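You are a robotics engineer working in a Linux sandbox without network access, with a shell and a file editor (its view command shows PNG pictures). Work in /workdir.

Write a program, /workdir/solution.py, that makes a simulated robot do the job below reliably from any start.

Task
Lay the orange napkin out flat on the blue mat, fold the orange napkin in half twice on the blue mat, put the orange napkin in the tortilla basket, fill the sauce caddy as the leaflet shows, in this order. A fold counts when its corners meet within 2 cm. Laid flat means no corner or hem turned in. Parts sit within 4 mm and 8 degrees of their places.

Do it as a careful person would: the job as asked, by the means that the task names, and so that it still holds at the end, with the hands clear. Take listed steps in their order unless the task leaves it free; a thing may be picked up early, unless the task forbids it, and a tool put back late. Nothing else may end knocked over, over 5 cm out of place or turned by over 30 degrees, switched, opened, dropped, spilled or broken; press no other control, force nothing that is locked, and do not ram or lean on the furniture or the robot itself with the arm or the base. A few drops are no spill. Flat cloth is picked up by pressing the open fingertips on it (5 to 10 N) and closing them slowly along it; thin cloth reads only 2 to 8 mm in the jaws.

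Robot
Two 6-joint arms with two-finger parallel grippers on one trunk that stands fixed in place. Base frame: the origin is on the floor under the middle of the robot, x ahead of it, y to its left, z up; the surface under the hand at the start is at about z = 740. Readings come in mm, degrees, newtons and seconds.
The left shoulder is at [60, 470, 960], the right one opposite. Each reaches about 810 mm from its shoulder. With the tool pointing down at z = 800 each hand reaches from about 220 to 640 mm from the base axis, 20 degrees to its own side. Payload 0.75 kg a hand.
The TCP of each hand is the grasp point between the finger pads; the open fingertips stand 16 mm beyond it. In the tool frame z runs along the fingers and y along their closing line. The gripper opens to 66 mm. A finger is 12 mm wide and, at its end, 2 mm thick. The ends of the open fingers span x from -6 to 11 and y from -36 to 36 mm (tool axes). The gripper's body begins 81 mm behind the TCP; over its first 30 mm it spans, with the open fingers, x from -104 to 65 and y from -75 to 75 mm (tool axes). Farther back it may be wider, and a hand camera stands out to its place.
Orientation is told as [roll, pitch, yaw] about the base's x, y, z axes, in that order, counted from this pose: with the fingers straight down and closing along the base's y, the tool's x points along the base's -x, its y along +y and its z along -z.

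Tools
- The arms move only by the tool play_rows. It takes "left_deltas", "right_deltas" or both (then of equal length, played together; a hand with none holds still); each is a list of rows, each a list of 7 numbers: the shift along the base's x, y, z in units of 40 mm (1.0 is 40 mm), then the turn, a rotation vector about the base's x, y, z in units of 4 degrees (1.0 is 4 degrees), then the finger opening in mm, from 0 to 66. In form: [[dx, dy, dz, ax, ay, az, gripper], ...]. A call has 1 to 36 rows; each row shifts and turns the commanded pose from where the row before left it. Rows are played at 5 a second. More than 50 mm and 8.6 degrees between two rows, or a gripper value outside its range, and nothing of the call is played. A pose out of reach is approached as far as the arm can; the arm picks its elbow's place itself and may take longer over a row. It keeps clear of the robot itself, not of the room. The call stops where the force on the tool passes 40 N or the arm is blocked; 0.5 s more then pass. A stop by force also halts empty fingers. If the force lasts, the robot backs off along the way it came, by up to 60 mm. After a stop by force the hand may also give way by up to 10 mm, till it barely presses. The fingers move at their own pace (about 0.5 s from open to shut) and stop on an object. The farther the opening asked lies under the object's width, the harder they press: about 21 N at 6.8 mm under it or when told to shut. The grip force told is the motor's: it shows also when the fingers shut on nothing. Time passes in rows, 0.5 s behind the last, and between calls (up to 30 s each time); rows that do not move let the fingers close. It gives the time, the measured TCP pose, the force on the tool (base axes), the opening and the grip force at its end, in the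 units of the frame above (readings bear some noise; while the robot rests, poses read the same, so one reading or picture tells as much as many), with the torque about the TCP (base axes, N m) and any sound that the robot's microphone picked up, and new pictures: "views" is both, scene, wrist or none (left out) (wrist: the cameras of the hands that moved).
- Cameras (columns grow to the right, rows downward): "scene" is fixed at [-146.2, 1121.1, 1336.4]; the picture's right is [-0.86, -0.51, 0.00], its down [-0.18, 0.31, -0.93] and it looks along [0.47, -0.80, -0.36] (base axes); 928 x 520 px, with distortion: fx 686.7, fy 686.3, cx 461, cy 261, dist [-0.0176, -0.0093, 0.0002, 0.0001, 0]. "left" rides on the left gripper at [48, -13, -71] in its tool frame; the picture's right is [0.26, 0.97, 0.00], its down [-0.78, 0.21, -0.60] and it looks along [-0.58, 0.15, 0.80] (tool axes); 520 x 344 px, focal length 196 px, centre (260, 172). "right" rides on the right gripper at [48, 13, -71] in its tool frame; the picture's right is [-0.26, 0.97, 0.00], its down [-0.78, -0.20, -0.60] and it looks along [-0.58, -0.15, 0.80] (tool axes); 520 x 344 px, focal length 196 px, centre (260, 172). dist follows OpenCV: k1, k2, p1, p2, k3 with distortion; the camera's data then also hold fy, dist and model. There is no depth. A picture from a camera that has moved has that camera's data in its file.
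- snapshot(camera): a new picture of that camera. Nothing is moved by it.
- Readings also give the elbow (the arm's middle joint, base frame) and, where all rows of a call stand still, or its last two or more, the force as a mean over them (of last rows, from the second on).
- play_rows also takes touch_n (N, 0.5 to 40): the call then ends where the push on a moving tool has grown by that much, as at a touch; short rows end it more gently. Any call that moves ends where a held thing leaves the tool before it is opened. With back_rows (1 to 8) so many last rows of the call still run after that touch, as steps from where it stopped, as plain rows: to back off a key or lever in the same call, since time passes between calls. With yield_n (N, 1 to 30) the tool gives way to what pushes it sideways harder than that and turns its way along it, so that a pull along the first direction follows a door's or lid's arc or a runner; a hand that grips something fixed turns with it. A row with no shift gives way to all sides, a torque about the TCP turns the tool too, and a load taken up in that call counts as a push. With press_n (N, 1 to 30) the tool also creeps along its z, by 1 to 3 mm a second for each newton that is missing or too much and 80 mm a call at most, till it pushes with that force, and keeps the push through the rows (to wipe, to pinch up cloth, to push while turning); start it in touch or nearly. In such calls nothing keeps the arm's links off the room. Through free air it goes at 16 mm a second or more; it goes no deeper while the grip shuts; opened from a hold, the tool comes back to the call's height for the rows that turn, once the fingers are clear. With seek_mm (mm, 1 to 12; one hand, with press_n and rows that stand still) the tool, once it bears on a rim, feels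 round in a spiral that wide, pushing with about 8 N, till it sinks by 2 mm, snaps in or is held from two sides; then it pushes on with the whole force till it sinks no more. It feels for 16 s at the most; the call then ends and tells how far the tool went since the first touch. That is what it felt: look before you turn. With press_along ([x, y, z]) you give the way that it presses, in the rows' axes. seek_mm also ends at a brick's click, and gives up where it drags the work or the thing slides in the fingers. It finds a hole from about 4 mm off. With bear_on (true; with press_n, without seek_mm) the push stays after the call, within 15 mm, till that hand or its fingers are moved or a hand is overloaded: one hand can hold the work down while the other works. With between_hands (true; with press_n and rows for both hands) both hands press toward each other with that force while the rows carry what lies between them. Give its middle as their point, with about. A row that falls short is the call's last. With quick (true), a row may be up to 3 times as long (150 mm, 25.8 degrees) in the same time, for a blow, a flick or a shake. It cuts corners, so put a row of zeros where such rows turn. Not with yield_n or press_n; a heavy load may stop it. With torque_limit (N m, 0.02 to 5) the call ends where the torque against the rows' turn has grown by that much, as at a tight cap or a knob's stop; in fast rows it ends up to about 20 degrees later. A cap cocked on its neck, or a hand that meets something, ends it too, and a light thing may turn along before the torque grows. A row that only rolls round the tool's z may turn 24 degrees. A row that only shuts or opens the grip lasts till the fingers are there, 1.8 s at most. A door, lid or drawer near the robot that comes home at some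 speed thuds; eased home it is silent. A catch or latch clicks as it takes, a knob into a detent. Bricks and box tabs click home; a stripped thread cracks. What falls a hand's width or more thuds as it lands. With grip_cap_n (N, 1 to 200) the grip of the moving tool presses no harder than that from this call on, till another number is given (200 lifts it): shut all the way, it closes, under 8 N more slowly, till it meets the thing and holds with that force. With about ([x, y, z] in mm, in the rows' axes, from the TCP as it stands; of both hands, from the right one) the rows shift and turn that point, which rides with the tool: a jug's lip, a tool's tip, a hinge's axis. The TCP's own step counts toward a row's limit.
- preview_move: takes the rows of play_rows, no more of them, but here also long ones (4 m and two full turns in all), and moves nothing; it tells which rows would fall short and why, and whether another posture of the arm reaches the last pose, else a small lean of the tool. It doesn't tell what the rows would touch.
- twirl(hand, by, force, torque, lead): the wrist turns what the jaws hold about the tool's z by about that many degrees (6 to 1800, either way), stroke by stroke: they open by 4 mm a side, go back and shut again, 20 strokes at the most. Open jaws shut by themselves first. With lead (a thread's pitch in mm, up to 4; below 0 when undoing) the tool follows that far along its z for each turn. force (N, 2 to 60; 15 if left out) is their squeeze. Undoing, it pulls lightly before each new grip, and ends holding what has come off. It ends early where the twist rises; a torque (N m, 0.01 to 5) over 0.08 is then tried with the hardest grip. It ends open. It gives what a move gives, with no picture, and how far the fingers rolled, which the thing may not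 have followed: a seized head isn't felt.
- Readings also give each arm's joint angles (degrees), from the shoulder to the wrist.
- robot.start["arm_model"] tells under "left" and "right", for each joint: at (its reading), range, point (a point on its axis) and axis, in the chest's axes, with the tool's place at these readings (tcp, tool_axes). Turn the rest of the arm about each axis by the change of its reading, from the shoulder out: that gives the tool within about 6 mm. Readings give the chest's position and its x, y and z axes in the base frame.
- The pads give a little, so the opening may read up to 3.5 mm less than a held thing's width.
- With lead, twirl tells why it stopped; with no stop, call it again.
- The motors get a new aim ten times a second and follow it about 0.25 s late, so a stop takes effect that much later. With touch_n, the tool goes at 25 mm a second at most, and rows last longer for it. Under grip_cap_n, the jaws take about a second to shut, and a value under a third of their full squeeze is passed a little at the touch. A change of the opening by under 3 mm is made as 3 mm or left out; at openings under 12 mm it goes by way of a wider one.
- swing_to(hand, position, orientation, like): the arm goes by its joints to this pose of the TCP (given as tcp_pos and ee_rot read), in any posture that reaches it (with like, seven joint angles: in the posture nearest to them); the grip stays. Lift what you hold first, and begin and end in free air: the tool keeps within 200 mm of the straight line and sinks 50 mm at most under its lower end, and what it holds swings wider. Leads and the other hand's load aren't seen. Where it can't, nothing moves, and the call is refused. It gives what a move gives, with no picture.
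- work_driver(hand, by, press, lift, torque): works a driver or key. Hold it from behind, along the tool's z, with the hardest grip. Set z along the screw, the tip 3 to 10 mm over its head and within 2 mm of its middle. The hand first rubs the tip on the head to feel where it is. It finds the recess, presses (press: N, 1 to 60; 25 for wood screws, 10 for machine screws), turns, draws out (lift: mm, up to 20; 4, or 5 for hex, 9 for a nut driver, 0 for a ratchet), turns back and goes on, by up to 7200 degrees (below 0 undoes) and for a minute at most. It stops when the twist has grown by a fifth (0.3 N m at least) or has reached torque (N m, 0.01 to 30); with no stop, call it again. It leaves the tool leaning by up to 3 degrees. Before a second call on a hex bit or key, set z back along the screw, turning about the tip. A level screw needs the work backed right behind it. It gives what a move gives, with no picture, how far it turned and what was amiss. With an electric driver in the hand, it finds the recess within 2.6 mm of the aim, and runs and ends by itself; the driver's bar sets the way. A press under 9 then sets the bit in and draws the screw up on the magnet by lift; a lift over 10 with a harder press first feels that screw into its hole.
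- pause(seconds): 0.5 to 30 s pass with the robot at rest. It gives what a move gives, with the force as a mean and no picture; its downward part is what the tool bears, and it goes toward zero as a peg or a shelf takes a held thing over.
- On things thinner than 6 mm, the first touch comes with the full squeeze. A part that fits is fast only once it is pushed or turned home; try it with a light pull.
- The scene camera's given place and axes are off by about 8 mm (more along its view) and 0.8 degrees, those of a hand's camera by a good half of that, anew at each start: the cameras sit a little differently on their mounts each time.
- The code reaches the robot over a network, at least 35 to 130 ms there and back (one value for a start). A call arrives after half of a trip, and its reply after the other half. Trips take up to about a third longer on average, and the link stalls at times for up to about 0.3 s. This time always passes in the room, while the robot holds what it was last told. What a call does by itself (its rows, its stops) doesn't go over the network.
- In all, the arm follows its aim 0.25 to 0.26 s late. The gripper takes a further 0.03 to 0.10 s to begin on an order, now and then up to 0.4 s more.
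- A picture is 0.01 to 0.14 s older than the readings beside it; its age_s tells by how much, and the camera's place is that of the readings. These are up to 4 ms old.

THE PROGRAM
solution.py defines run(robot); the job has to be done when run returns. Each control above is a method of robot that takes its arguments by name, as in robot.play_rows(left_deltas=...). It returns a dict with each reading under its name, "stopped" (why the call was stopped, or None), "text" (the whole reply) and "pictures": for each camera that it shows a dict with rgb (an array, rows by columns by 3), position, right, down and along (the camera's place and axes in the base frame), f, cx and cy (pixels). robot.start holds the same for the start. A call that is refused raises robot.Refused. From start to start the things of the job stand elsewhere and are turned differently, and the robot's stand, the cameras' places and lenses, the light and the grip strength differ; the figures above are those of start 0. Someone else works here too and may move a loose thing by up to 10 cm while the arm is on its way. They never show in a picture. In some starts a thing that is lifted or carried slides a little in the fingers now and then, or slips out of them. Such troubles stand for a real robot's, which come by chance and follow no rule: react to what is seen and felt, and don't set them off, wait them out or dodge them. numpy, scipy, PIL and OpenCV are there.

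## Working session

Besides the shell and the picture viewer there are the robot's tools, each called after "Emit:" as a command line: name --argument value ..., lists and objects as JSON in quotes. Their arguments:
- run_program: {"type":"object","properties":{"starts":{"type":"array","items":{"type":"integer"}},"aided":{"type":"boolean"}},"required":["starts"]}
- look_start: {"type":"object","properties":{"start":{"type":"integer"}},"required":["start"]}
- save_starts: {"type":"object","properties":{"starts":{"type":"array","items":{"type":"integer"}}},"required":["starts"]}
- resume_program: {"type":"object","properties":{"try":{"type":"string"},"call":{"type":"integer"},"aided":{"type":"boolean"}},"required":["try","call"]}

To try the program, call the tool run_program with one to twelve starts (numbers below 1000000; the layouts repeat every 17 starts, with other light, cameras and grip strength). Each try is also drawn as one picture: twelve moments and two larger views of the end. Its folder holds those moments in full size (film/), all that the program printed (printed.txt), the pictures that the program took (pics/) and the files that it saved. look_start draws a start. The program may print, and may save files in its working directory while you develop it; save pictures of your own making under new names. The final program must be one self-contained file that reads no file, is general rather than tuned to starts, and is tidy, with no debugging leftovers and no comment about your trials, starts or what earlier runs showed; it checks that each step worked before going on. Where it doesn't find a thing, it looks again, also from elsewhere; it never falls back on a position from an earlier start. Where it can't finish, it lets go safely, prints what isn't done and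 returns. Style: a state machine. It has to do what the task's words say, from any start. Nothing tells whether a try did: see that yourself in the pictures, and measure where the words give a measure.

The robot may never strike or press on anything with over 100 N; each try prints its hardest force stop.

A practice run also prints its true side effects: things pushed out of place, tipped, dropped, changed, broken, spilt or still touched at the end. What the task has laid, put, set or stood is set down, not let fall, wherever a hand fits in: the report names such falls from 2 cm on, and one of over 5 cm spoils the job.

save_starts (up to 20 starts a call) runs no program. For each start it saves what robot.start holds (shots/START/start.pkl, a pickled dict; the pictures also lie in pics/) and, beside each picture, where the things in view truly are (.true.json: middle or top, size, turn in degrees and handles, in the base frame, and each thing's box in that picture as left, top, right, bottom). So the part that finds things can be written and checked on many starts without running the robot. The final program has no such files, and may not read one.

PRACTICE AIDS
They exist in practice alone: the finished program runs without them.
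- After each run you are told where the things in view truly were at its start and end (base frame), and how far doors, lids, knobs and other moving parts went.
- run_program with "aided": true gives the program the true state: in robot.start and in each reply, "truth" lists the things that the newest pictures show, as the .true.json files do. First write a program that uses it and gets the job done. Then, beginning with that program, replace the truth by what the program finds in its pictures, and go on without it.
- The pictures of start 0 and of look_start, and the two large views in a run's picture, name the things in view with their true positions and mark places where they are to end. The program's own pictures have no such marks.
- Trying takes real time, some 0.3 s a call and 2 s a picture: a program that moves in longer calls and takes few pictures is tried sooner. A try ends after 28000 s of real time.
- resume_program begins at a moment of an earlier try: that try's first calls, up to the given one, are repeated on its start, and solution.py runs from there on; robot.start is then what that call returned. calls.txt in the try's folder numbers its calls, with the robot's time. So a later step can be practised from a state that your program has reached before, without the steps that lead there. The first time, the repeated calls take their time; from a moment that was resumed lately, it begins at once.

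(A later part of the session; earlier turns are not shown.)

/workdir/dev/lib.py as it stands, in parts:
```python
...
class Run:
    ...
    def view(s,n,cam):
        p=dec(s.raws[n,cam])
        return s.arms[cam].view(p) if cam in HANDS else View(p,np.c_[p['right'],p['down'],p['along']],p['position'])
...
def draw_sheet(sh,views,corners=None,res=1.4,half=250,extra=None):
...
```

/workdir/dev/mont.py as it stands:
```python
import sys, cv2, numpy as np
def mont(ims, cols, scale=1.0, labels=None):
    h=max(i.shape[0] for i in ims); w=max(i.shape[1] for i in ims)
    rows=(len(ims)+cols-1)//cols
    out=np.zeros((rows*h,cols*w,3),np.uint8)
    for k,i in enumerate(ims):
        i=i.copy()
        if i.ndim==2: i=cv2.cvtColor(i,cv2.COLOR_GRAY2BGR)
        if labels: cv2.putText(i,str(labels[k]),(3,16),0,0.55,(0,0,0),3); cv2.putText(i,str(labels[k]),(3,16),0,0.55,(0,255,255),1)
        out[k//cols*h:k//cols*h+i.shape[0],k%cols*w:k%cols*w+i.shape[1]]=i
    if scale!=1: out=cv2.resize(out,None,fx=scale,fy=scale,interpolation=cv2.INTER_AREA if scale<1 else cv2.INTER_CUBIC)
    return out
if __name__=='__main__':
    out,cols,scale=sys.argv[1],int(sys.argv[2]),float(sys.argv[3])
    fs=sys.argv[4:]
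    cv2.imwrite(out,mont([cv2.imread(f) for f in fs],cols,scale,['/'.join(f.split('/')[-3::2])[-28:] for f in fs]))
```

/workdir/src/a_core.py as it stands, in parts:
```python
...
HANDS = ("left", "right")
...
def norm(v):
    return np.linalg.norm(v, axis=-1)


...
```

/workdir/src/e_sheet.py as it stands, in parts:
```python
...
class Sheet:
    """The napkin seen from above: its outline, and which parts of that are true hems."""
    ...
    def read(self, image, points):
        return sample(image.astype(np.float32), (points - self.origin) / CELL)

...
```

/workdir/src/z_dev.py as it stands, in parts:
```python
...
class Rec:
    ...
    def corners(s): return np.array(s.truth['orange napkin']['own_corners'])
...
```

Emit:
run_program --starts '[20,21,22,23,24,25,26,27,28,29,30,31]' --aided true

```text
start 20: the program ran to its end; ended at 699 s after 468 calls; force stops 0; side effects: none; picture: runs/026_start20/film.png
truly, at the start (base frame, mm): orange napkin middle [608.0, 341.0, 755.0], its own corners [[545.0, 407.0, 753.0], [573.0, 300.0, 742.0], [632.0, 326.0, 776.0], [664.0, 443.0, 741.0]], 30% lying open; blue mat top [435.0, -25.0, 742.0], turned -90.0 degrees; tortilla basket top [381.0, 372.0, 745.0], turned -80.0 degrees; sauce caddy middle [553.0, -352.0, 770.0], turned 159.0 degrees; red sauce bottle middle [340.0, -475.0, 801.0], turned 148.0 degrees; green sauce bottle middle [444.0, -530.0, 801.0], turned -116.0 degrees; yellow sauce bottle middle [399.0, -369.0, 801.0], turned -98.0 degrees; salt shaker middle [322.0, -407.0, 774.0], turned -176.0 degrees; pepper shaker middle [357.0, -552.0, 774.0], turned -170.0 degrees; chili shaker middle [324.0, -325.0, 774.0], turned -133.0 degrees
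truly, at the end (base frame, mm): orange napkin middle [366.0, 365.0, 749.0], its own corners [[295.0, 319.0, 757.0], [293.0, 292.0, 748.0], [289.0, 298.0, 748.0], [288.0, 303.0, 754.0]], 26% lying open; blue mat top [435.0, -25.0, 742.0], turned -90.0 degrees; tortilla basket top [381.0, 372.0, 745.0], turned -80.0 degrees; sauce caddy middle [548.0, -362.0, 770.0], turned 153.0 degrees; red sauce bottle middle [594.0, -415.0, 807.0], turned -113.0 degrees; green sauce bottle middle [537.0, -387.0, 807.0], turned -4.0 degrees; yellow sauce bottle middle [477.0, -355.0, 807.0], turned -78.0 degrees; salt shaker middle [621.0, -361.0, 780.0], turned 133.0 degrees; pepper shaker middle [584.0, -356.0, 786.0], turned 1.0 degrees; chili shaker middle [505.0, -303.0, 780.0], turned 147.0 degrees; tortilla basket middle [381.0, 372.0, 757.0], turned -80.0 degrees
fold_once 8 271.0 C[[269,147,759],[274,-140,761],[544,-132,757],[554,147,748]] P[270,279,285,287,392,401] o0.95
put_away 8 347.8 C[[268,-133,754],[266,-142,743],[264,-145,743],[260,-140,750]] P[4,6,6,9,11,13] o0.26
napkin left check_basket 372.9 C[[295,319,757],[293,292,748],[289,298,748],[288,303,754]] P[5,7,12,17,22,27] o0.26
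Done: the napkin lies folded in the basket and the caddy is filled.

start 21: the program ran to its end; ended at 510 s after 295 calls; force stops 1, the hardest at 45 N; side effects: none; picture: runs/026_start21/film.png
truly, at the start (base frame, mm): orange napkin middle [628.0, 335.0, 756.0], its own corners [[582.0, 427.0, 751.0], [574.0, 306.0, 741.0], [659.0, 315.0, 768.0], [690.0, 407.0, 741.0]], 29% lying open; blue mat top [435.0, -25.0, 742.0], turned -90.0 degrees; tortilla basket top [395.0, 329.0, 745.0], turned -85.0 degrees; sauce caddy middle [588.0, -372.0, 770.0], turned 93.0 degrees; red sauce bottle middle [245.0, -315.0, 801.0], turned -98.0 degrees; green sauce bottle middle [287.0, -498.0, 801.0], turned 110.0 degrees; yellow sauce bottle middle [373.0, -406.0, 801.0], turned -167.0 degrees; salt shaker middle [387.0, -318.0, 774.0], turned 5.0 degrees; pepper shaker middle [408.0, -506.0, 774.0], turned 126.0 degrees; chili shaker middle [289.0, -431.0, 774.0], turned 150.0 degrees; tortilla basket middle [395.0, 329.0, 757.0], turned -85.0 degrees
truly, at the end (base frame, mm): orange napkin middle [384.0, 339.0, 748.0], its own corners [[317.0, 258.0, 752.0], [320.0, 261.0, 754.0], [314.0, 278.0, 759.0], [323.0, 282.0, 760.0]], 27% lying open; blue mat top [435.0, -25.0, 742.0], turned -90.0 degrees; tortilla basket top [395.0, 329.0, 745.0], turned -85.0 degrees; sauce caddy middle [588.0, -373.0, 770.0], turned 93.0 degrees; red sauce bottle middle [563.0, -442.0, 807.0], turned -84.0 degrees; green sauce bottle middle [561.0, -374.0, 807.0], turned 157.0 degrees; yellow sauce bottle middle [559.0, -307.0, 807.0], turned 109.0 degrees; salt shaker middle [387.0, -318.0, 774.0], turned 5.0 degrees; pepper shaker middle [408.0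, -506.0, 774.0], turned 126.0 degrees; chili shaker middle [289.0, -431.0, 774.0], turned 150.0 degrees; tortilla basket middle [395.0, 329.0, 757.0], turned -85.0 degrees
fold_once 6 234.5 C[[266,-146,750],[548,-126,743],[540,152,747],[253,141,754]] P[278,283,287,287,398,405] o0.96
put_away 6 323.8 C[[273,-151,747],[265,-144,744],[264,-139,757],[269,-135,756]] P[5,6,10,11,15,16] o0.25
napkin left check_basket 353.0 C[[317,258,752],[320,261,754],[314,278,759],[323,282,760]] P[4,10,18,20,21,25] o0.27
take_stock 6 484.1 C[[317,258,752],[320,261,754],[314,278,759],[323,282,760]] P[4,10,18,20,21,25] o0.27
Stopped: the hand has no room to set the salt shaker. Not done: put the napkin in the basket; fill the sauce caddy.

start 22: the program ran to its end; ended at 747 s after 456 calls; force stops 1, the hardest at 45 N; side effects: none; picture: runs/026_start22/film.png
truly, at the start (base frame, mm): orange napkin middle [660.0, 346.0, 754.0], its own corners [[591.0, 413.0, 753.0], [617.0, 298.0, 742.0], [687.0, 347.0, 767.0], [697.0, 459.0, 741.0]], 31% lying open; blue mat top [435.0, -25.0, 742.0], turned -90.0 degrees; tortilla basket top [377.0, 340.0, 745.0], turned -77.0 degrees; sauce caddy middle [558.0, -382.0, 770.0], turned -143.0 degrees; red sauce bottle middle [395.0, -304.0, 801.0], turned -168.0 degrees; green sauce bottle middle [258.0, -438.0, 801.0], turned -55.0 degrees; yellow sauce bottle middle [274.0, -525.0, 801.0], turned -81.0 degrees; salt shaker middle [265.0, -368.0, 774.0], turned -20.0 degrees; pepper shaker middle [398.0, -387.0, 774.0], turned 160.0 degrees; chili shaker middle [303.0, -277.0, 774.0], turned -26.0 degrees; tortilla basket middle [377.0, 340.0, 757.0], turned -77.0 degrees
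truly, at the end (base frame, mm): orange napkin middle [367.0, 331.0, 749.0], its own corners [[301.0, 256.0, 752.0], [304.0, 252.0, 748.0], [307.0, 251.0, 747.0], [299.0, 265.0, 756.0]], 26% lying open; blue mat top [435.0, -25.0, 742.0], turned -90.0 degrees; tortilla basket top [377.0, 340.0, 745.0], turned -77.0 degrees; sauce caddy middle [558.0, -382.0, 770.0], turned -143.0 degrees; red sauce bottle middle [628.0, -364.0, 807.0], turned 116.0 degrees; green sauce bottle middle [575.0, -402.0, 807.0], turned -26.0 degrees; yellow sauce bottle middle [524.0, -443.0, 807.0], turned -39.0 degrees; salt shaker middle [589.0, -315.0, 780.0], turned -6.0 degrees; pepper shaker middle [538.0, -354.0, 780.0], turned 121.0 degrees; chili shaker middle [485.0, -393.0, 780.0], turned -54.0 degrees; tortilla basket middle [377.0, 340.0, 757.0], turned -77.0 degrees
fold_once 8 272.1 C[[547,151,743],[542,-135,743],[254,-132,743],[264,156,757]] P[283,286,288,288,402,407] o0.95
put_away 8 443.8 C[[242,-130,750],[248,-134,745],[255,-136,746],[243,-127,757]] P[3,7,7,9,14,15] o0.26
napkin left check_basket 468.8 C[[301,256,752],[304,252,748],[307,251,747],[299,265,756]] P[3,5,8,9,14,16] o0.26
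take_stock 8 563.1 C[[301,256,752],[304,252,748],[307,251,747],[299,265,756]] P[3,5,8,9,14,16] o0.26
take_stock 8 657.9 C[[301,256,752],[304,252,748],[307,251,747],[299,265,756]] P[3,5,8,9,14,16] o0.26
Done: the napkin lies folded in the basket and the caddy is filled.

start 23: the program ran to its end; ended at 441 s after 255 calls; force stops 0; side effects: none; picture: runs/026_start23/film.png
truly, at the start (base frame, mm): orange napkin middle [645.0, 225.0, 755.0], its own corners [[578.0, 315.0, 753.0], [599.0, 180.0, 742.0], [637.0, 208.0, 782.0], [689.0, 306.0, 741.0]], 29% lying open; blue mat top [485.0, -75.0, 742.0], turned -90.0 degrees; tortilla basket top [398.0, 312.0, 745.0], turned -95.0 degrees; sauce caddy middle [629.0, -454.0, 770.0], turned 124.0 degrees; red sauce bottle middle [420.0, -589.0, 801.0], turned -160.0 degrees; green sauce bottle middle [484.0, -305.0, 801.0], turned -82.0 degrees; yellow sauce bottle middle [411.0, -353.0, 801.0], turned 119.0 degrees; salt shaker middle [334.0, -353.0, 774.0], turned 61.0 degrees; pepper shaker middle [440.0, -418.0, 774.0], turned -76.0 degrees; chili shaker middle [363.0, -436.0, 774.0], turned -93.0 degrees; tortilla basket middle [398.0, 312.0, 757.0], turned -95.0 degrees
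truly, at the end (base frame, mm): orange napkin middle [446.0, -103.0, 750.0], its own corners [[598.0, -215.0, 777.0], [436.0, -14.0, 744.0], [290.0, 9.0, 751.0], [368.0, -149.0, 750.0]], 43% lying open; blue mat top [485.0, -75.0, 742.0], turned -90.0 degrees; tortilla basket top [398.0, 312.0, 745.0], turned -95.0 degrees; sauce caddy middle [629.0, -454.0, 770.0], turned 124.0 degrees; red sauce bottle middle [644.0, -523.0, 807.0], turned -117.0 degrees; green sauce bottle middle [606.0, -469.0, 807.0], turned -3.0 degrees; yellow sauce bottle middle [569.0, -414.0, 807.0], turned 136.0 degrees; salt shaker middle [334.0, -353.0, 774.0], turned 61.0 degrees; pepper shaker middle [440.0, -418.0, 774.0], turned -76.0 degrees; chili shaker middle [363.0, -436.0, 774.0], turned -93.0 degrees; tortilla basket middle [398.0, 312.0, 757.0], turned -95.0 degrees
napkin left spread 327.9 C[[598,-215,777],[436,-14,744],[290,9,751],[368,-149,750]] P[148,151,176,239,258,381] o0.43
Stopped: the hand has no room to set the salt shaker. Not done: lay the napkin out flat; fold the napkin in half twice; put the napkin in the basket; fill the sauce caddy.

start 24: the program ran to its end; ended at 605 s after 395 calls; force stops 0; side effects: none; picture: runs/026_start24/film.png
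truly, at the start (base frame, mm): orange napkin middle [664.0, 321.0, 757.0], its own corners [[572.0, 371.0, 752.0], [631.0, 256.0, 742.0], [662.0, 281.0, 772.0], [686.0, 397.0, 741.0]], 29% lying open; blue mat top [485.0, -75.0, 742.0], turned -90.0 degrees; tortilla basket top [396.0, 308.0, 745.0], turned -89.0 degrees; sauce caddy middle [626.0, -377.0, 771.0], turned 51.0 degrees; red sauce bottle middle [320.0, -448.0, 801.0], turned -134.0 degrees; green sauce bottle middle [533.0, -607.0, 801.0], turned 72.0 degrees; yellow sauce bottle middle [419.0, -385.0, 801.0], turned -6.0 degrees; salt shaker middle [372.0, -513.0, 774.0], turned -80.0 degrees; pepper shaker middle [424.0, -324.0, 774.0], turned -47.0 degrees; chili shaker middle [330.0, -320.0, 774.0], turned -116.0 degrees; tortilla basket middle [396.0, 308.0, 757.0], turned -89.0 degrees
truly, at the end (base frame, mm): orange napkin middle [363.0, -78.0, 749.0], its own corners [[298.0, 70.0, 743.0], [306.0, -183.0, 743.0], [289.0, -170.0, 741.0], [315.0, -167.0, 748.0]], 35% lying open; blue mat top [485.0, -75.0, 742.0], turned -90.0 degrees; tortilla basket top [396.0, 308.0, 745.0], turned -89.0 degrees; sauce caddy middle [627.0, -377.0, 771.0], turned 51.0 degrees; red sauce bottle middle [565.0, -409.0, 808.0], turned -122.0 degrees; green sauce bottle middle [606.0, -358.0, 808.0], turned 60.0 degrees; yellow sauce bottle middle [648.0, -308.0, 809.0], turned -44.0 degrees; salt shaker middle [612.0, -450.0, 780.0], turned 18.0 degrees; pepper shaker middle [654.0, -398.0, 781.0], turned 56.0 degrees; chili shaker middle [696.0, -347.0, 781.0], turned 144.0 degrees; tortilla basket middle [396.0, 308.0, 757.0], turned -89.0 degrees
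fold_once 6 211.1 C[[585,108,743],[595,-181,756],[317,-206,743],[293,87,746]] P[279,289,293,294,404,413] o0.97
fold_once 8 255.8 C[[309,109,743],[302,-185,743],[593,-191,743],[597,93,747]] P[284,288,291,294,405,413] o0.99
napkin left check_folded 317.8 C[[298,70,743],[306,-183,743],[289,-170,741],[315,-167,748]] P[18,21,26,238,240,253] o0.35
take_stock 8 484.2 C[[298,70,743],[306,-183,743],[289,-170,741],[315,-167,748]] P[18,21,26,238,240,253] o0.35
Done: the napkin lies folded in the basket and the caddy is filled.

start 25: the program ran to its end; ended at 602 s after 390 calls; force stops 0; side effects: none; picture: runs/026_start25/film.png
truly, at the start (base frame, mm): orange napkin middle [626.0, 364.0, 756.0], its own corners [[557.0, 454.0, 742.0], [585.0, 319.0, 742.0], [622.0, 336.0, 773.0], [665.0, 454.0, 741.0]], 30% lying open; blue mat top [435.0, -25.0, 742.0], turned -90.0 degrees; tortilla basket top [368.0, 312.0, 745.0], turned -91.0 degrees; sauce caddy middle [560.0, -482.0, 770.0], turned -28.0 degrees; red sauce bottle middle [383.0, -451.0, 801.0], turned -119.0 degrees; green sauce bottle middle [457.0, -310.0, 801.0], turned 29.0 degrees; yellow sauce bottle middle [313.0, -526.0, 801.0], turned 104.0 degrees; salt shaker middle [339.0, -305.0, 774.0], turned -1.0 degrees; pepper shaker middle [377.0, -372.0, 774.0], turned -42.0 degrees; chili shaker middle [278.0, -416.0, 774.0], turned 71.0 degrees; tortilla basket middle [368.0, 312.0, 757.0], turned -91.0 degrees
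truly, at the end (base frame, mm): orange napkin middle [322.0, 17.0, 745.0], its own corners [[260.0, 167.0, 744.0], [255.0, 167.0, 744.0], [245.0, -121.0, 760.0], [253.0, -118.0, 742.0]], 50% lying open; blue mat top [435.0, -25.0, 742.0], turned -90.0 degrees; sauce caddy middle [560.0, -482.0, 770.0], turned -28.0 degrees; red sauce bottle middle [516.0, -429.0, 807.0], turned -87.0 degrees; green sauce bottle middle [573.0, -459.0, 807.0], turned 129.0 degrees; yellow sauce bottle middle [630.0, -489.0, 807.0], turned -106.0 degrees; salt shaker middle [485.0, -483.0, 780.0], turned 8.0 degrees; pepper shaker middle [544.0, -513.0, 780.0], turned -24.0 degrees; chili shaker middle [602.0, -544.0, 780.0], turned 129.0 degrees; tortilla basket middle [368.0, 312.0, 757.0], turned -91.0 degrees
fold_once 9 280.7 C[[257,167,747],[539,147,758],[541,-138,743],[250,-118,743]] P[283,285,285,292,392,417] o0.97
Done: the napkin lies folded in the basket and the caddy is filled.

start 26: the program ran to its end; ended at 660 s after 428 calls; force stops 1, the hardest at 40 N; side effects: none; picture: runs/026_start26/film.png
truly, at the start (base frame, mm): orange napkin middle [587.0, 296.0, 753.0], its own corners [[525.0, 366.0, 755.0], [542.0, 254.0, 742.0], [633.0, 287.0, 770.0], [664.0, 394.0, 741.0]], 32% lying open; blue mat top [435.0, -25.0, 742.0], turned -90.0 degrees; tortilla basket top [365.0, 345.0, 745.0], turned -99.0 degrees; sauce caddy middle [468.0, -459.0, 770.0], turned -111.0 degrees; red sauce bottle middle [327.0, -444.0, 801.0], turned -94.0 degrees; green sauce bottle middle [504.0, -286.0, 801.0], turned -124.0 degrees; yellow sauce bottle middle [268.0, -276.0, 801.0], turned -46.0 degrees; salt shaker middle [249.0, -380.0, 774.0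], turned -177.0 degrees; pepper shaker middle [261.0, -466.0, 774.0], turned 154.0 degrees; chili shaker middle [319.0, -373.0, 774.0], turned -65.0 degrees; tortilla basket middle [365.0, 345.0, 757.0], turned -99.0 degrees
truly, at the end (base frame, mm): orange napkin middle [360.0, 19.0, 747.0], its own corners [[455.0, 113.0, 759.0], [515.0, -63.0, 753.0], [263.0, -140.0, 743.0], [204.0, 131.0, 728.0]], 74% lying open; blue mat top [435.0, -25.0, 742.0], turned -90.0 degrees; tortilla basket top [365.0, 345.0, 745.0], turned -99.0 degrees; sauce caddy middle [468.0, -459.0, 770.0], turned -111.0 degrees; red sauce bottle middle [516.0, -407.0, 807.0], turned -172.0 degrees; green sauce bottle middle [494.0, -470.0, 807.0], turned -148.0 degrees; yellow sauce bottle middle [470.0, -529.0, 807.0], turned -28.0 degrees; salt shaker middle [459.0, -386.0, 780.0], turned -132.0 degrees; pepper shaker middle [437.0, -447.0, 780.0], turned 96.0 degrees; chili shaker middle [412.0, -509.0, 780.0], turned -33.0 degrees; tortilla basket middle [365.0, 345.0, 757.0], turned -99.0 degrees
napkin left spread 338.0 C[[455,113,759],[515,-63,753],[263,-140,743],[204,131,728]] P[186,252,264,277,318,367] o0.74
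take_stock 9 578.6 C[[455,113,759],[515,-63,753],[263,-140,743],[204,131,728]] P[186,252,264,277,318,367] o0.74
Done: the napkin lies folded in the basket and the caddy is filled.

start 27: the program ran to its end; ended at 534 s after 331 calls; force stops 0; side effects: none; picture: runs/026_start27/film.png
truly, at the start (base frame, mm): orange napkin middle [626.0, 282.0, 756.0], its own corners [[609.0, 392.0, 742.0], [561.0, 264.0, 742.0], [653.0, 257.0, 768.0], [707.0, 330.0, 741.0]], 31% lying open; blue mat top [435.0, -25.0, 742.0], turned -90.0 degrees; tortilla basket top [374.0, 339.0, 745.0], turned -101.0 degrees; sauce caddy middle [555.0, -408.0, 770.0], turned 6.0 degrees; red sauce bottle middle [336.0, -434.0, 801.0], turned -9.0 degrees; green sauce bottle middle [418.0, -577.0, 801.0], turned -168.0 degrees; yellow sauce bottle middle [394.0, -421.0, 801.0], turned 99.0 degrees; salt shaker middle [277.0, -450.0, 774.0], turned 87.0 degrees; pepper shaker middle [315.0, -328.0, 774.0], turned -46.0 degrees; chili shaker middle [484.0, -298.0, 774.0], turned 98.0 degrees; tortilla basket middle [374.0, 339.0, 757.0], turned -101.0 degrees
truly, at the end (base frame, mm): orange napkin middle [441.0, 17.0, 746.0], its own corners [[303.0, -115.0, 764.0], [539.0, -121.0, 746.0], [507.0, 126.0, 771.0], [301.0, 144.0, 749.0]], 81% lying open; blue mat top [435.0, -25.0, 742.0], turned -90.0 degrees; tortilla basket top [374.0, 339.0, 745.0], turned -101.0 degrees; sauce caddy middle [556.0, -408.0, 770.0], turned 6.0 degrees; red sauce bottle middle [489.0, -389.0, 807.0], turned 34.0 degrees; green sauce bottle middle [552.0, -382.0, 807.0], turned 59.0 degrees; yellow sauce bottle middle [619.0, -375.0, 807.0], turned 49.0 degrees; salt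 shaker middle [494.0, -450.0, 780.0], turned 84.0 degrees; pepper shaker middle [311.0, -383.0, 774.0], turned -37.0 degrees; chili shaker middle [560.0, -442.0, 780.0], turned 169.0 degrees; tortilla basket middle [374.0, 339.0, 757.0], turned -101.0 degrees
napkin left spread 342.8 C[[303,-115,764],[539,-121,746],[507,126,771],[301,144,749]] P[207,236,249,259,316,356] o0.81
take_stock 11 485.8 C[[303,-115,764],[539,-121,746],[507,126,771],[301,144,749]] P[207,236,249,259,316,356] o0.81
Stopped: the hand has no room to set the chili shaker. Not done: lay the napkin out flat; fold the napkin in half twice; put the napkin in the basket; fill the sauce caddy.

start 28: the program ran to its end; ended at 447 s after 249 calls; force stops 0; side effects: none; picture: runs/026_start28/film.png
truly, at the start (base frame, mm): orange napkin middle [651.0, 311.0, 755.0], its own corners [[594.0, 389.0, 755.0], [611.0, 269.0, 741.0], [699.0, 312.0, 763.0], [711.0, 398.0, 741.0]], 27% lying open; blue mat top [435.0, -25.0, 742.0], turned -90.0 degrees; tortilla basket top [374.0, 365.0, 745.0], turned -81.0 degrees; sauce caddy middle [595.0, -357.0, 770.0], turned -95.0 degrees; red sauce bottle middle [401.0, -395.0, 801.0], turned -176.0 degrees; green sauce bottle middle [366.0, -308.0, 801.0], turned -139.0 degrees; yellow sauce bottle middle [256.0, -374.0, 801.0], turned -155.0 degrees; salt shaker middle [277.0, -299.0, 774.0], turned 17.0 degrees; pepper shaker middle [335.0, -379.0, 774.0], turned -110.0 degrees; chili shaker middle [433.0, -541.0, 774.0], turned -46.0 degrees; tortilla basket middle [374.0, 365.0, 757.0], turned -81.0 degrees
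truly, at the end (base frame, mm): orange napkin middle [454.0, 4.0, 747.0], its own corners [[309.0, -135.0, 743.0], [404.0, 108.0, 743.0], [529.0, 152.0, 751.0], [509.0, -114.0, 745.0]], 65% lying open; blue mat top [435.0, -25.0, 742.0], turned -90.0 degrees; tortilla basket top [374.0, 365.0, 745.0], turned -81.0 degrees; sauce caddy middle [595.0, -359.0, 770.0], turned -96.0 degrees; red sauce bottle middle [628.0, -297.0, 807.0], turned 149.0 degrees; green sauce bottle middle [623.0, -363.0, 807.0], turned 145.0 degrees; yellow sauce bottle middle [256.0, -374.0, 801.0], turned -155.0 degrees; salt shaker middle [277.0, -299.0, 774.0], turned 17.0 degrees; pepper shaker middle [335.0, -379.0, 774.0], turned -110.0 degrees; chili shaker middle [433.0, -541.0, 774.0], turned -46.0 degrees; tortilla basket middle [374.0, 365.0, 757.0], turned -81.0 degrees
napkin left spread 301.6 C[[309,-135,743],[404,108,743],[529,152,751],[509,-114,745]] P[133,201,246,261,267,362] o0.65
take_stock 8 398.1 C[[309,-135,743],[404,108,743],[529,152,751],[509,-114,745]] P[133,201,246,261,267,362] o0.65
take_stock 8 409.8 C[[309,-135,743],[404,108,743],[529,152,751],[509,-114,745]] P[133,201,246,261,267,362] o0.65
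take_stock 8 425.8 C[[309,-135,743],[404,108,743],[529,152,751],[509,-114,745]] P[133,201,246,261,267,362] o0.65
take_stock 8 441.6 C[[309,-135,743],[404,108,743],[529,152,751],[509,-114,745]] P[133,201,246,261,267,362] o0.65
Stopped: enough. Not done: lay the napkin out flat; fold the napkin in half twice; put the napkin in the basket; fill the sauce caddy.

start 29: the program ran to its end; ended at 47 s after 36 calls; force stops 0; side effects: none; picture: runs/026_start29/film.png
truly, at the start (base frame, mm): orange napkin middle [648.0, 243.0, 757.0], its own corners [[565.0, 309.0, 742.0], [608.0, 185.0, 742.0], [637.0, 211.0, 775.0], [667.0, 330.0, 741.0]], 29% lying open; blue mat top [435.0, -75.0, 742.0], turned -90.0 degrees; tortilla basket top [369.0, 320.0, 745.0], turned -89.0 degrees; sauce caddy middle [554.0, -383.0, 770.0], turned -92.0 degrees; red sauce bottle middle [349.0, -354.0, 801.0], turned -96.0 degrees; green sauce bottle middle [413.0, -381.0, 801.0], turned -107.0 degrees; yellow sauce bottle middle [279.0, -361.0, 801.0], turned 68.0 degrees; salt shaker middle [412.0, -527.0, 774.0], turned 87.0 degrees; pepper shaker middle [313.0, -468.0, 774.0], turned -8.0 degrees; chili shaker middle [286.0, -298.0, 774.0], turned -164.0 degrees; tortilla basket middle [369.0, 320.0, 757.0], turned -89.0 degrees; sauce caddy leaflet middle [763.0, -178.0, 873.0], turned -93.0 degrees
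truly, at the end (base frame, mm): orange napkin middle [648.0, 243.0, 757.0], its own corners [[565.0, 309.0, 742.0], [608.0, 185.0, 742.0], [637.0, 211.0, 775.0], [667.0, 330.0, 741.0]], 29% lying open; blue mat top [435.0, -75.0, 742.0], turned -90.0 degrees; tortilla basket top [369.0, 320.0, 745.0], turned -89.0 degrees; sauce caddy middle [554.0, -383.0, 770.0], turned -92.0 degrees; red sauce bottle middle [349.0, -354.0, 801.0], turned -96.0 degrees; green sauce bottle middle [413.0, -381.0, 801.0], turned -107.0 degrees; yellow sauce bottle middle [279.0, -361.0, 801.0], turned 68.0 degrees; salt shaker middle [412.0, -527.0, 774.0], turned 87.0 degrees; pepper shaker middle [313.0, -468.0, 774.0], turned -8.0 degrees; chili shaker middle [286.0, -298.0, 774.0], turned -164.0 degrees; tortilla basket middle [369.0, 320.0, 757.0], turned -89.0 degrees
Stopped: the napkin is out of reach. Not done: lay the napkin out flat; fold the napkin in half twice; put the napkin in the basket; fill the sauce caddy.

start 30: the program ran to its end; ended at 576 s after 320 calls; force stops 0; side effects: none; picture: runs/026_start30/film.png
truly, at the start (base frame, mm): orange napkin middle [631.0, 324.0, 757.0], its own corners [[590.0, 429.0, 741.0], [584.0, 293.0, 741.0], [693.0, 325.0, 758.0], [682.0, 424.0, 741.0]], 31% lying open; blue mat top [435.0, -25.0, 742.0], turned -90.0 degrees; tortilla basket top [373.0, 314.0, 745.0], turned -86.0 degrees; sauce caddy middle [564.0, -359.0, 770.0], turned -5.0 degrees; red sauce bottle middle [361.0, -541.0, 801.0], turned -160.0 degrees; green sauce bottle middle [345.0, -349.0, 801.0], turned 97.0 degrees; yellow sauce bottle middle [272.0, -303.0, 801.0], turned 92.0 degrees; salt shaker middle [433.0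, -493.0, 774.0], turned 40.0 degrees; pepper shaker middle [279.0, -420.0, 774.0], turned 88.0 degrees; chili shaker middle [411.0, -324.0, 774.0], turned 88.0 degrees; tortilla basket middle [373.0, 314.0, 757.0], turned -86.0 degrees; sauce caddy leaflet middle [780.0, -271.0, 873.0], turned -90.0 degrees
truly, at the end (base frame, mm): orange napkin middle [400.0, 13.0, 744.0], its own corners [[555.0, 152.0, 743.0], [543.0, -135.0, 743.0], [248.0, -131.0, 748.0], [263.0, 157.0, 742.0]], 97% lying open; blue mat top [435.0, -25.0, 742.0], turned -90.0 degrees; tortilla basket top [373.0, 314.0, 745.0], turned -86.0 degrees; sauce caddy middle [564.0, -359.0, 770.0], turned -5.0 degrees; red sauce bottle middle [500.0, -325.0, 807.0], turned -89.0 degrees; green sauce bottle middle [566.0, -331.0, 807.0], turned 120.0 degrees; yellow sauce bottle middle [268.0, -310.0, 801.0], turned 89.0 degrees; salt shaker middle [433.0, -493.0, 774.0], turned 40.0 degrees; pepper shaker middle [279.0, -420.0, 774.0], turned 88.0 degrees; chili shaker middle [411.0, -324.0, 774.0], turned 88.0 degrees; tortilla basket middle [373.0, 314.0, 757.0], turned -86.0 degrees
napkin left spread 300.9 C[[555,152,743],[543,-135,743],[248,-131,748],[263,157,742]] P[287,288,292,295,405,418] o0.97
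take_stock 7 433.0 C[[555,152,743],[543,-135,743],[248,-131,748],[263,157,742]] P[287,288,292,295,405,418] o0.97
take_stock 7 479.6 C[[555,152,743],[543,-135,743],[248,-131,748],[263,157,742]] P[287,288,292,295,405,418] o0.97
take_stock 7 526.9 C[[555,152,743],[543,-135,743],[248,-131,748],[263,157,742]] P[287,288,292,295,405,418] o0.97
take_stock 7 573.0 C[[555,152,743],[543,-135,743],[248,-131,748],[263,157,742]] P[287,288,292,295,405,418] o0.97
Stopped: enough. Not done: lay the napkin out flat; fold the napkin in half twice; put the napkin in the basket; fill the sauce caddy.

start 31: the program ran to its end; ended at 471 s after 293 calls; force stops 2, the hardest at 51 N; side effects: none; picture: runs/026_start31/film.png
truly, at the start (base frame, mm): orange napkin middle [622.0, 322.0, 756.0], its own corners [[569.0, 413.0, 745.0], [580.0, 281.0, 742.0], [669.0, 308.0, 773.0], [667.0, 412.0, 741.0]], 31% lying open; blue mat top [435.0, -25.0, 742.0], turned -90.0 degrees; tortilla basket top [397.0, 309.0, 745.0], turned -87.0 degrees; sauce caddy middle [605.0, -408.0, 770.0], turned -80.0 degrees; red sauce bottle middle [401.0, -324.0, 801.0], turned 94.0 degrees; green sauce bottle middle [449.0, -409.0, 801.0], turned -45.0 degrees; yellow sauce bottle middle [478.0, -518.0, 801.0], turned 147.0 degrees; salt shaker middle [392.0, -569.0, 774.0], turned 9.0 degrees; pepper shaker middle [386.0, -476.0, 774.0], turned -60.0 degrees; chili shaker middle [346.0, -308.0, 774.0], turned -84.0 degrees; tortilla basket middle [397.0, 309.0, 757.0], turned -87.0 degrees
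truly, at the end (base frame, mm): orange napkin middle [308.0, 24.0, 745.0], its own corners [[205.0, -97.0, 748.0], [248.0, -132.0, 743.0], [251.0, 163.0, 743.0], [259.0, 183.0, 757.0]], 54% lying open; blue mat top [435.0, -25.0, 742.0], turned -90.0 degrees; tortilla basket top [397.0, 309.0, 745.0], turned -87.0 degrees; sauce caddy middle [605.0, -408.0, 770.0], turned -80.0 degrees; red sauce bottle middle [619.0, -337.0, 807.0], turned 95.0 degrees; green sauce bottle middle [632.0, -402.0, 807.0], turned 22.0 degrees; yellow sauce bottle middle [644.0, -466.0, 807.0], turned -167.0 degrees; salt shaker middle [559.0, -350.0, 780.0], turned 41.0 degrees; pepper shaker middle [571.0, -415.0, 780.0], turned -17.0 degrees; chili shaker middle [310.0, -272.0, 758.0], turned -133.0 degrees; tortilla basket middle [397.0, 309.0, 757.0], turned -87.0 degrees
fold_once 5 182.2 C[[540,-139,743],[246,-131,745],[252,165,743],[545,153,744]] P[292,293,294,296,412,419] o1.0
fold_once 6 202.0 C[[519,-134,743],[248,-132,745],[253,165,743],[536,148,743]] P[271,283,284,297,400,402] o0.96
napkin left check_halved 270.5 C[[205,-97,748],[248,-132,743],[251,163,743],[259,183,757]] P[22,55,264,285,295,315] o0.54
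take_stock 6 450.9 C[[205,-97,748],[248,-132,743],[251,163,743],[259,183,757]] P[22,55,264,285,295,315] o0.54
Stopped: the hand has no room to set the chili shaker. Not done: fold the napkin in half twice; put the napkin in the basket; fill the sauce caddy.
```

```bash
cd /workdir; cat > dev/show.py <<'EOF'
exec(open('/workdir/dev/lib.py').read())
def panels(d,res=2.3,sts=('spread',),half=225):
    r=Run(d); ims=[];lab=[]; M=r.marks
    for q,(n,k) in enumerate(M):
        if k['name']!='look' or k['st'] not in sts: continue
        ks=[x for x in r.raws if n-1<=x[0]<=n and x[1] in HANDS]; V=[r.view(*x) for x in ks]
        sh=Sheet(V,r.mat,half=300)
        if sh.area<9000: continue
        nx=M[q+1][1] if q+1<len(M) else {}
        rest=list(itertools.takewhile(lambda m:m['name']!='state',[m for _,m in M[q+1:]]))
        ex=[nx[z] for z in('a','b','xy') if z in nx]
        ims.append(draw_sheet(sh,V,r.corners[n],res=res,half=half,extra=ex))
        lab.append('%d#%d %.0f '%(r.num,n,sh.area/900)+(('E' if nx.get('edge') else 'N') if 'way' in nx else '')+''.join({'taut':' s%.0f'%m.get('span',0),'untaken':' X','slip':' SLIP','pinch':'p'}.get(m['name'],'') for m in rest))
    return ims,lab
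if __name__=='__main__':
    pre=sys.argv[1]; rows=[panels(f'{pre}_start{s}',res=2.5) for s in sys.argv[2:]]; rows=[x for x in rows if x[0]]; c=min(9,max(len(i) for i,l in rows)); I=[];Lb=[]
    for i,l in rows:
        p=(-len(i))%c; I+=i+[i[0]*0]*p; Lb+=l+['']*p
    cv2.imwrite('/workdir/tmp/a.png',mont(I,c,1,Lb))
EOF
python3 dev/show.py 026 20 21 22 23 24 25; cp tmp/a.png tmp/b.png;  python3 dev/show.py 026 26 27 28 30 31
```

```text
(no output)
```

View /workdir/tmp/b.png

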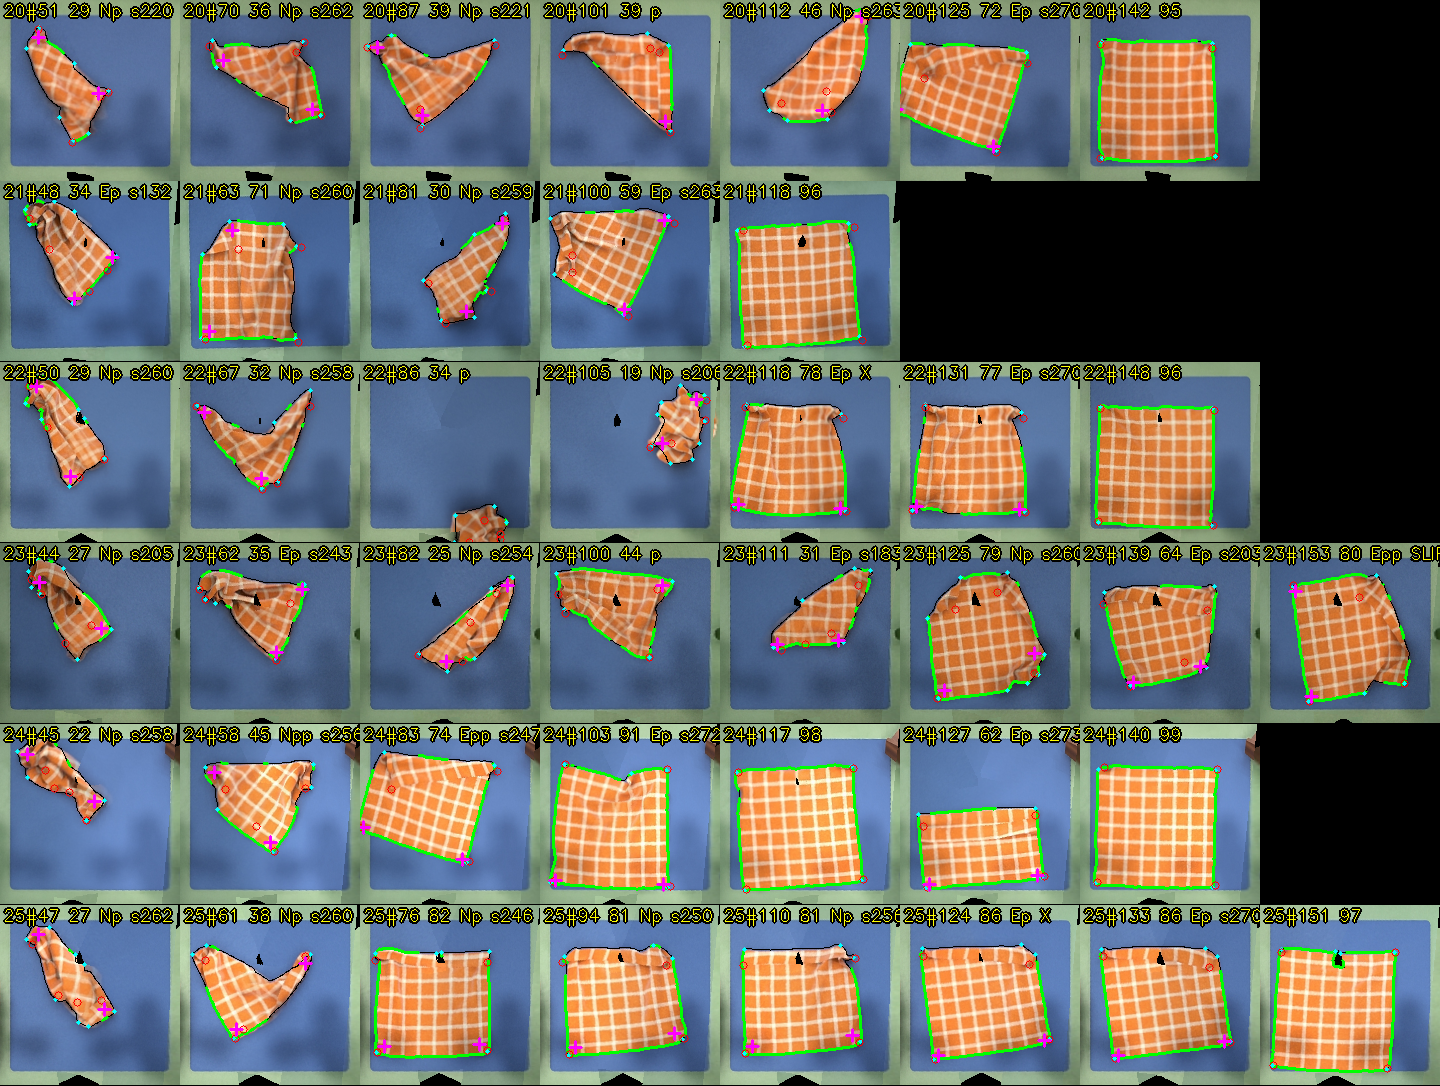

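View /workdir/tmp/a.png

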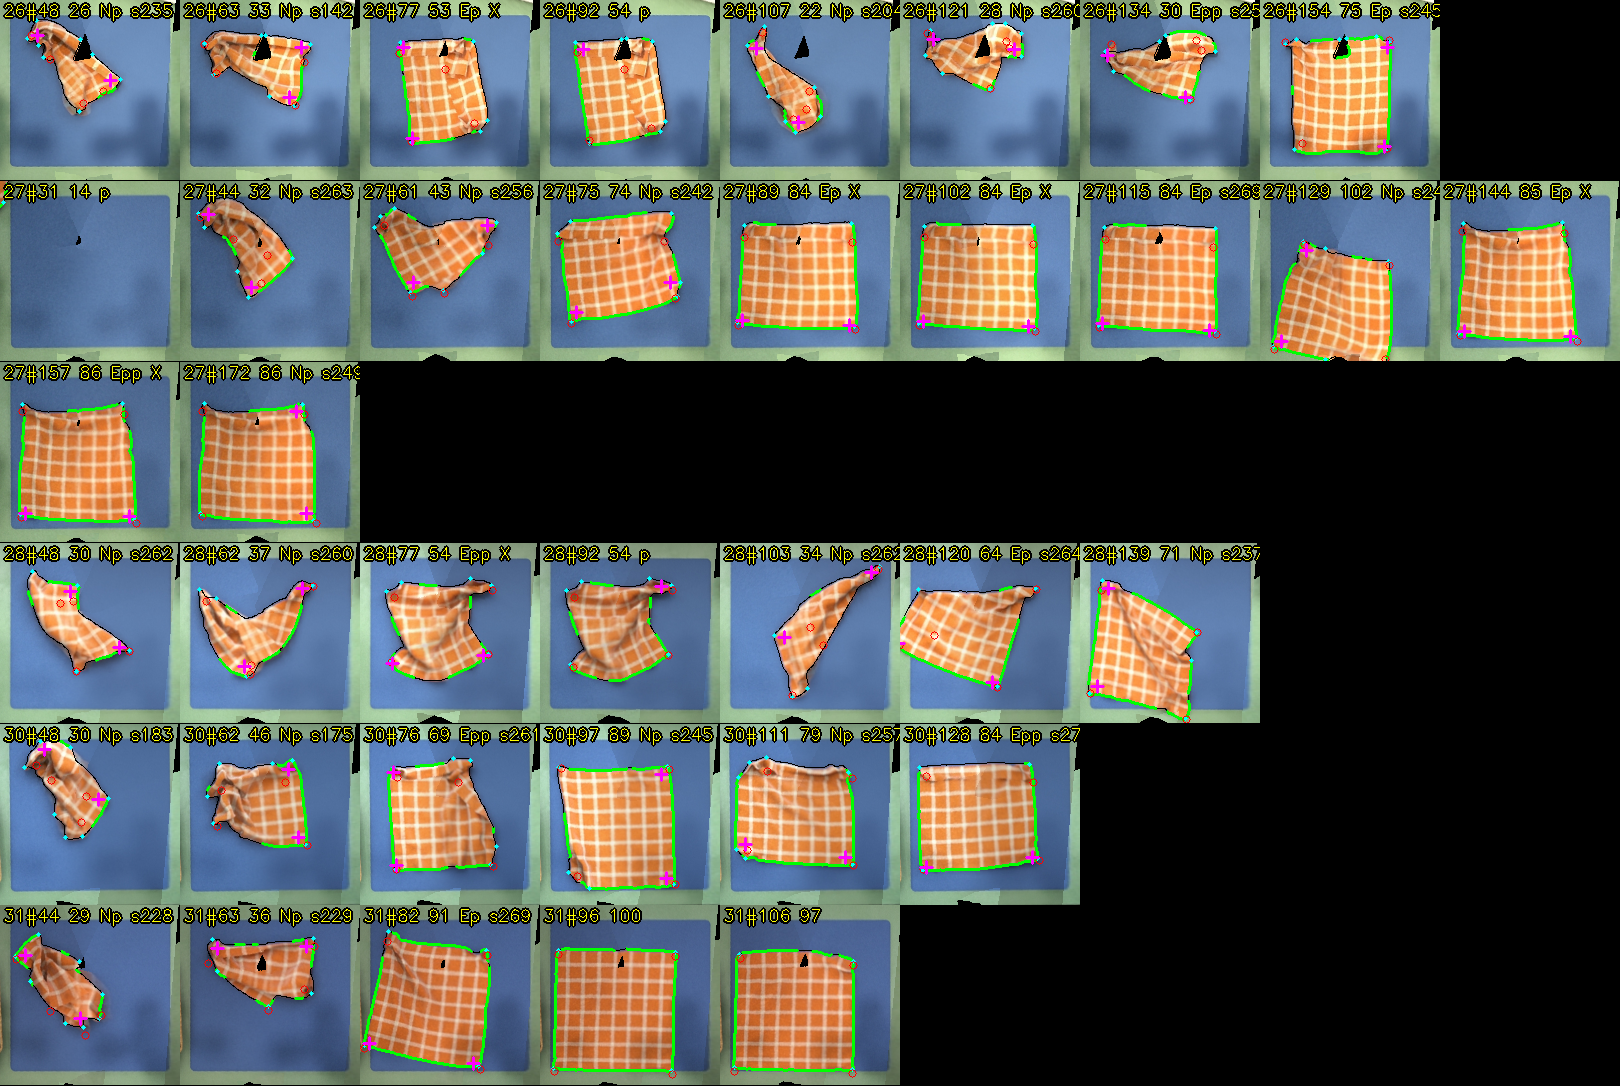

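```bash
cd /workdir; cat > dev/t16.py <<'EOF'
exec(open('/workdir/dev/lib.py').read())
for s in range(20,32):
    r=Run(f'026_start{s}'); M=r.marks
    for q,(n,k) in enumerate(M):
        if k['name']=='two' and k['edge']:
            rest=list(itertools.takewhile(lambda m:m[1]['name']!='state',M[q+1:])); out=''
            for n2,m in rest:
                if m['name']=='pinch':
                    for h,t in m['_tips'].items():
                        ax=r.poses[n2][h][0]; g=k['a' if h=='left' else 'b']; 
                        rad=norm(t[:2]-r.arms[h].shoulder[:2]); tilt=np.degrees(np.arccos(-ax[2,2]))
                        out+=' %s w%.1f r%.0f t%.0f e%s z%.0f|'%(h[0],m[h[0]][0],rad,tilt,str((t[:2]-g).round().astype(int).tolist()).replace(' ',''),t[2])
                    last=n2
            w=r.replies[last+1]
            print(s,n,'psi%.0f'%k['psi'],out,'->',w['left_gripper_width'],w['right_gripper_width'],[m['name'] for _,m in rest if m['name'] in('untaken','slip')])
EOF
python3 dev/t16.py
```

```text
20 125 psi22  l w5.0 r423 t8 e[-2,-3] z743| r w1.6 r497 t4 e[1,0] z744| -> 1.2 1.6 []
21 48 psi-47  l w2.3 r548 t14 e[1,-3] z746| r w6.7 r571 t19 e[-4,0] z745| -> 1.7 1.5 []
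21 100 psi-65  l w1.5 r553 t4 e[0,-3] z744| r w3.4 r627 t19 e[0,2] z745| -> 1.5 2.1 []
22 118 psi3  l w7.3 r395 t4 e[-1,4] z744| r w7.3 r436 t4 e[-3,-2] z745| -> 1.8 0.0 ['untaken']
22 131 psi1  l w3.9 r388 t4 e[-4,1] z744| r w6.2 r435 t4 e[-4,-3] z745| -> 1.8 1.6 []
23 62 psi-69  l w2.7 r679 t43 e[3,-2] z749| r w1.2 r621 t13 e[1,-2] z746| -> 1.8 1.2 ['slip']
23 111 psi-3  l w1.8 r613 t20 e[1,-3] z748| r w2.1 r526 t25 e[6,2] z749| -> 1.8 2.1 []
23 139 psi-13  l w0.9 r542 t19 e[-1,3] z746| r w2.1 r467 t19 e[1,-1] z747| -> 0.6 2.1 []
23 153 psi82  l w0.0 r671 t39 e[2,0] z749| r w7.5 r561 t9 e[5,-2] z748| l w50.7 r671 t37 e[-1,-3] z749| -> 1.2 7.5 ['slip']
24 83 psi17  l w0.4 r508 t5 e[0,-6] z742| r w1.7 r480 t5 e[0,1] z744| l w1.5 r510 t5 e[2,-6] z742| -> 1.5 1.7 []
24 103 psi2  l w5.3 r439 t4 e[4,1] z745| r w27.9 r395 t4 e[-1,-3] z742| -> 1.5 2.1 []
24 127 psi-5  l w15.4 r453 t4 e[-6,4] z744| r w6.8 r382 t4 e[-5,-3] z744| -> 1.3 1.5 []
25 124 psi-10  l w6.6 r424 t4 e[-1,3] z743| r w7.7 r401 t4 e[-2,-3] z745| -> 0.0 1.5 ['untaken']
25 133 psi-8  l w0.7 r424 t4 e[-3,3] z743| r w7.8 r399 t4 e[-2,-3] z745| -> 0.7 1.5 []
26 77 psi84  l w4.8 r610 t8 e[2,-1] z746| r w1.2 r597 t13 e[1,3] z747| -> 1.6 0.4 ['untaken']
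26 134 psi30  l w1.6 r568 t7 e[-1,0] z745| r w0.0 r537 t8 e[-4,2] z745| r w2.4 r540 t8 e[1,1] z745| -> 1.6 2.0 []
26 154 psi-88  l w1.6 r628 t30 e[2,-3] z748| r w4.0 r595 t5 e[1,1] z743| -> 1.6 1.6 ['slip']
27 89 psi2  l w4.0 r409 t4 e[-4,2] z743| r w1.6 r427 t4 e[-1,-1] z745| -> 0.0 1.6 ['untaken']
27 102 psi3  l w5.0 r412 t4 e[-3,1] z743| r w8.6 r424 t4 e[-2,-3] z745| -> 0.2 1.4 ['untaken']
27 115 psi3  l w1.4 r412 t4 e[3,-1] z743| r w1.6 r420 t4 e[0,-2] z745| -> 1.4 1.6 []
27 144 psi3  l w6.4 r400 t4 e[1,1] z743| r w7.7 r411 t4 e[-2,1] z745| -> 1.4 0.0 ['untaken']
27 157 psi2  l w0.0 r403 t4 e[1,-2] z743| r w1.8 r407 t4 e[-5,-3] z745| l w0.0 r403 t5 e[2,0] z743| -> 0.0 1.0 ['untaken']
28 77 psi-4  l w0.7 r458 t7 e[-2,3] z745| r w0.0 r481 t7 e[-3,2] z745| r w0.0 r484 t8 e[-1,3] z745| -> 0.7 0.0 ['untaken']
28 120 psi23  l w1.7 r441 t5 e[0,-4] z743| r w6.5 r507 t4 e[0,1] z745| -> 1.7 1.7 ['slip']
30 76 psi88  l w0.0 r599 t5 e[2,-4] z746| r w1.7 r634 t36 e[-1,1] z747| l w1.6 r596 t5 e[-1,-4] z746| -> 1.4 1.6 []
30 128 psi-5  l w0.0 r410 t4 e[-4,2] z742| r w4.8 r435 t4 e[1,-1] z744| l w2.3 r416 t5 e[7,2] z743| -> 2.2 1.3 []
31 82 psi11  l w1.5 r393 t12 e[-3,-2] z744| r w1.5 r444 t4 e[3,1] z746| -> 1.5 1.5 []
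```

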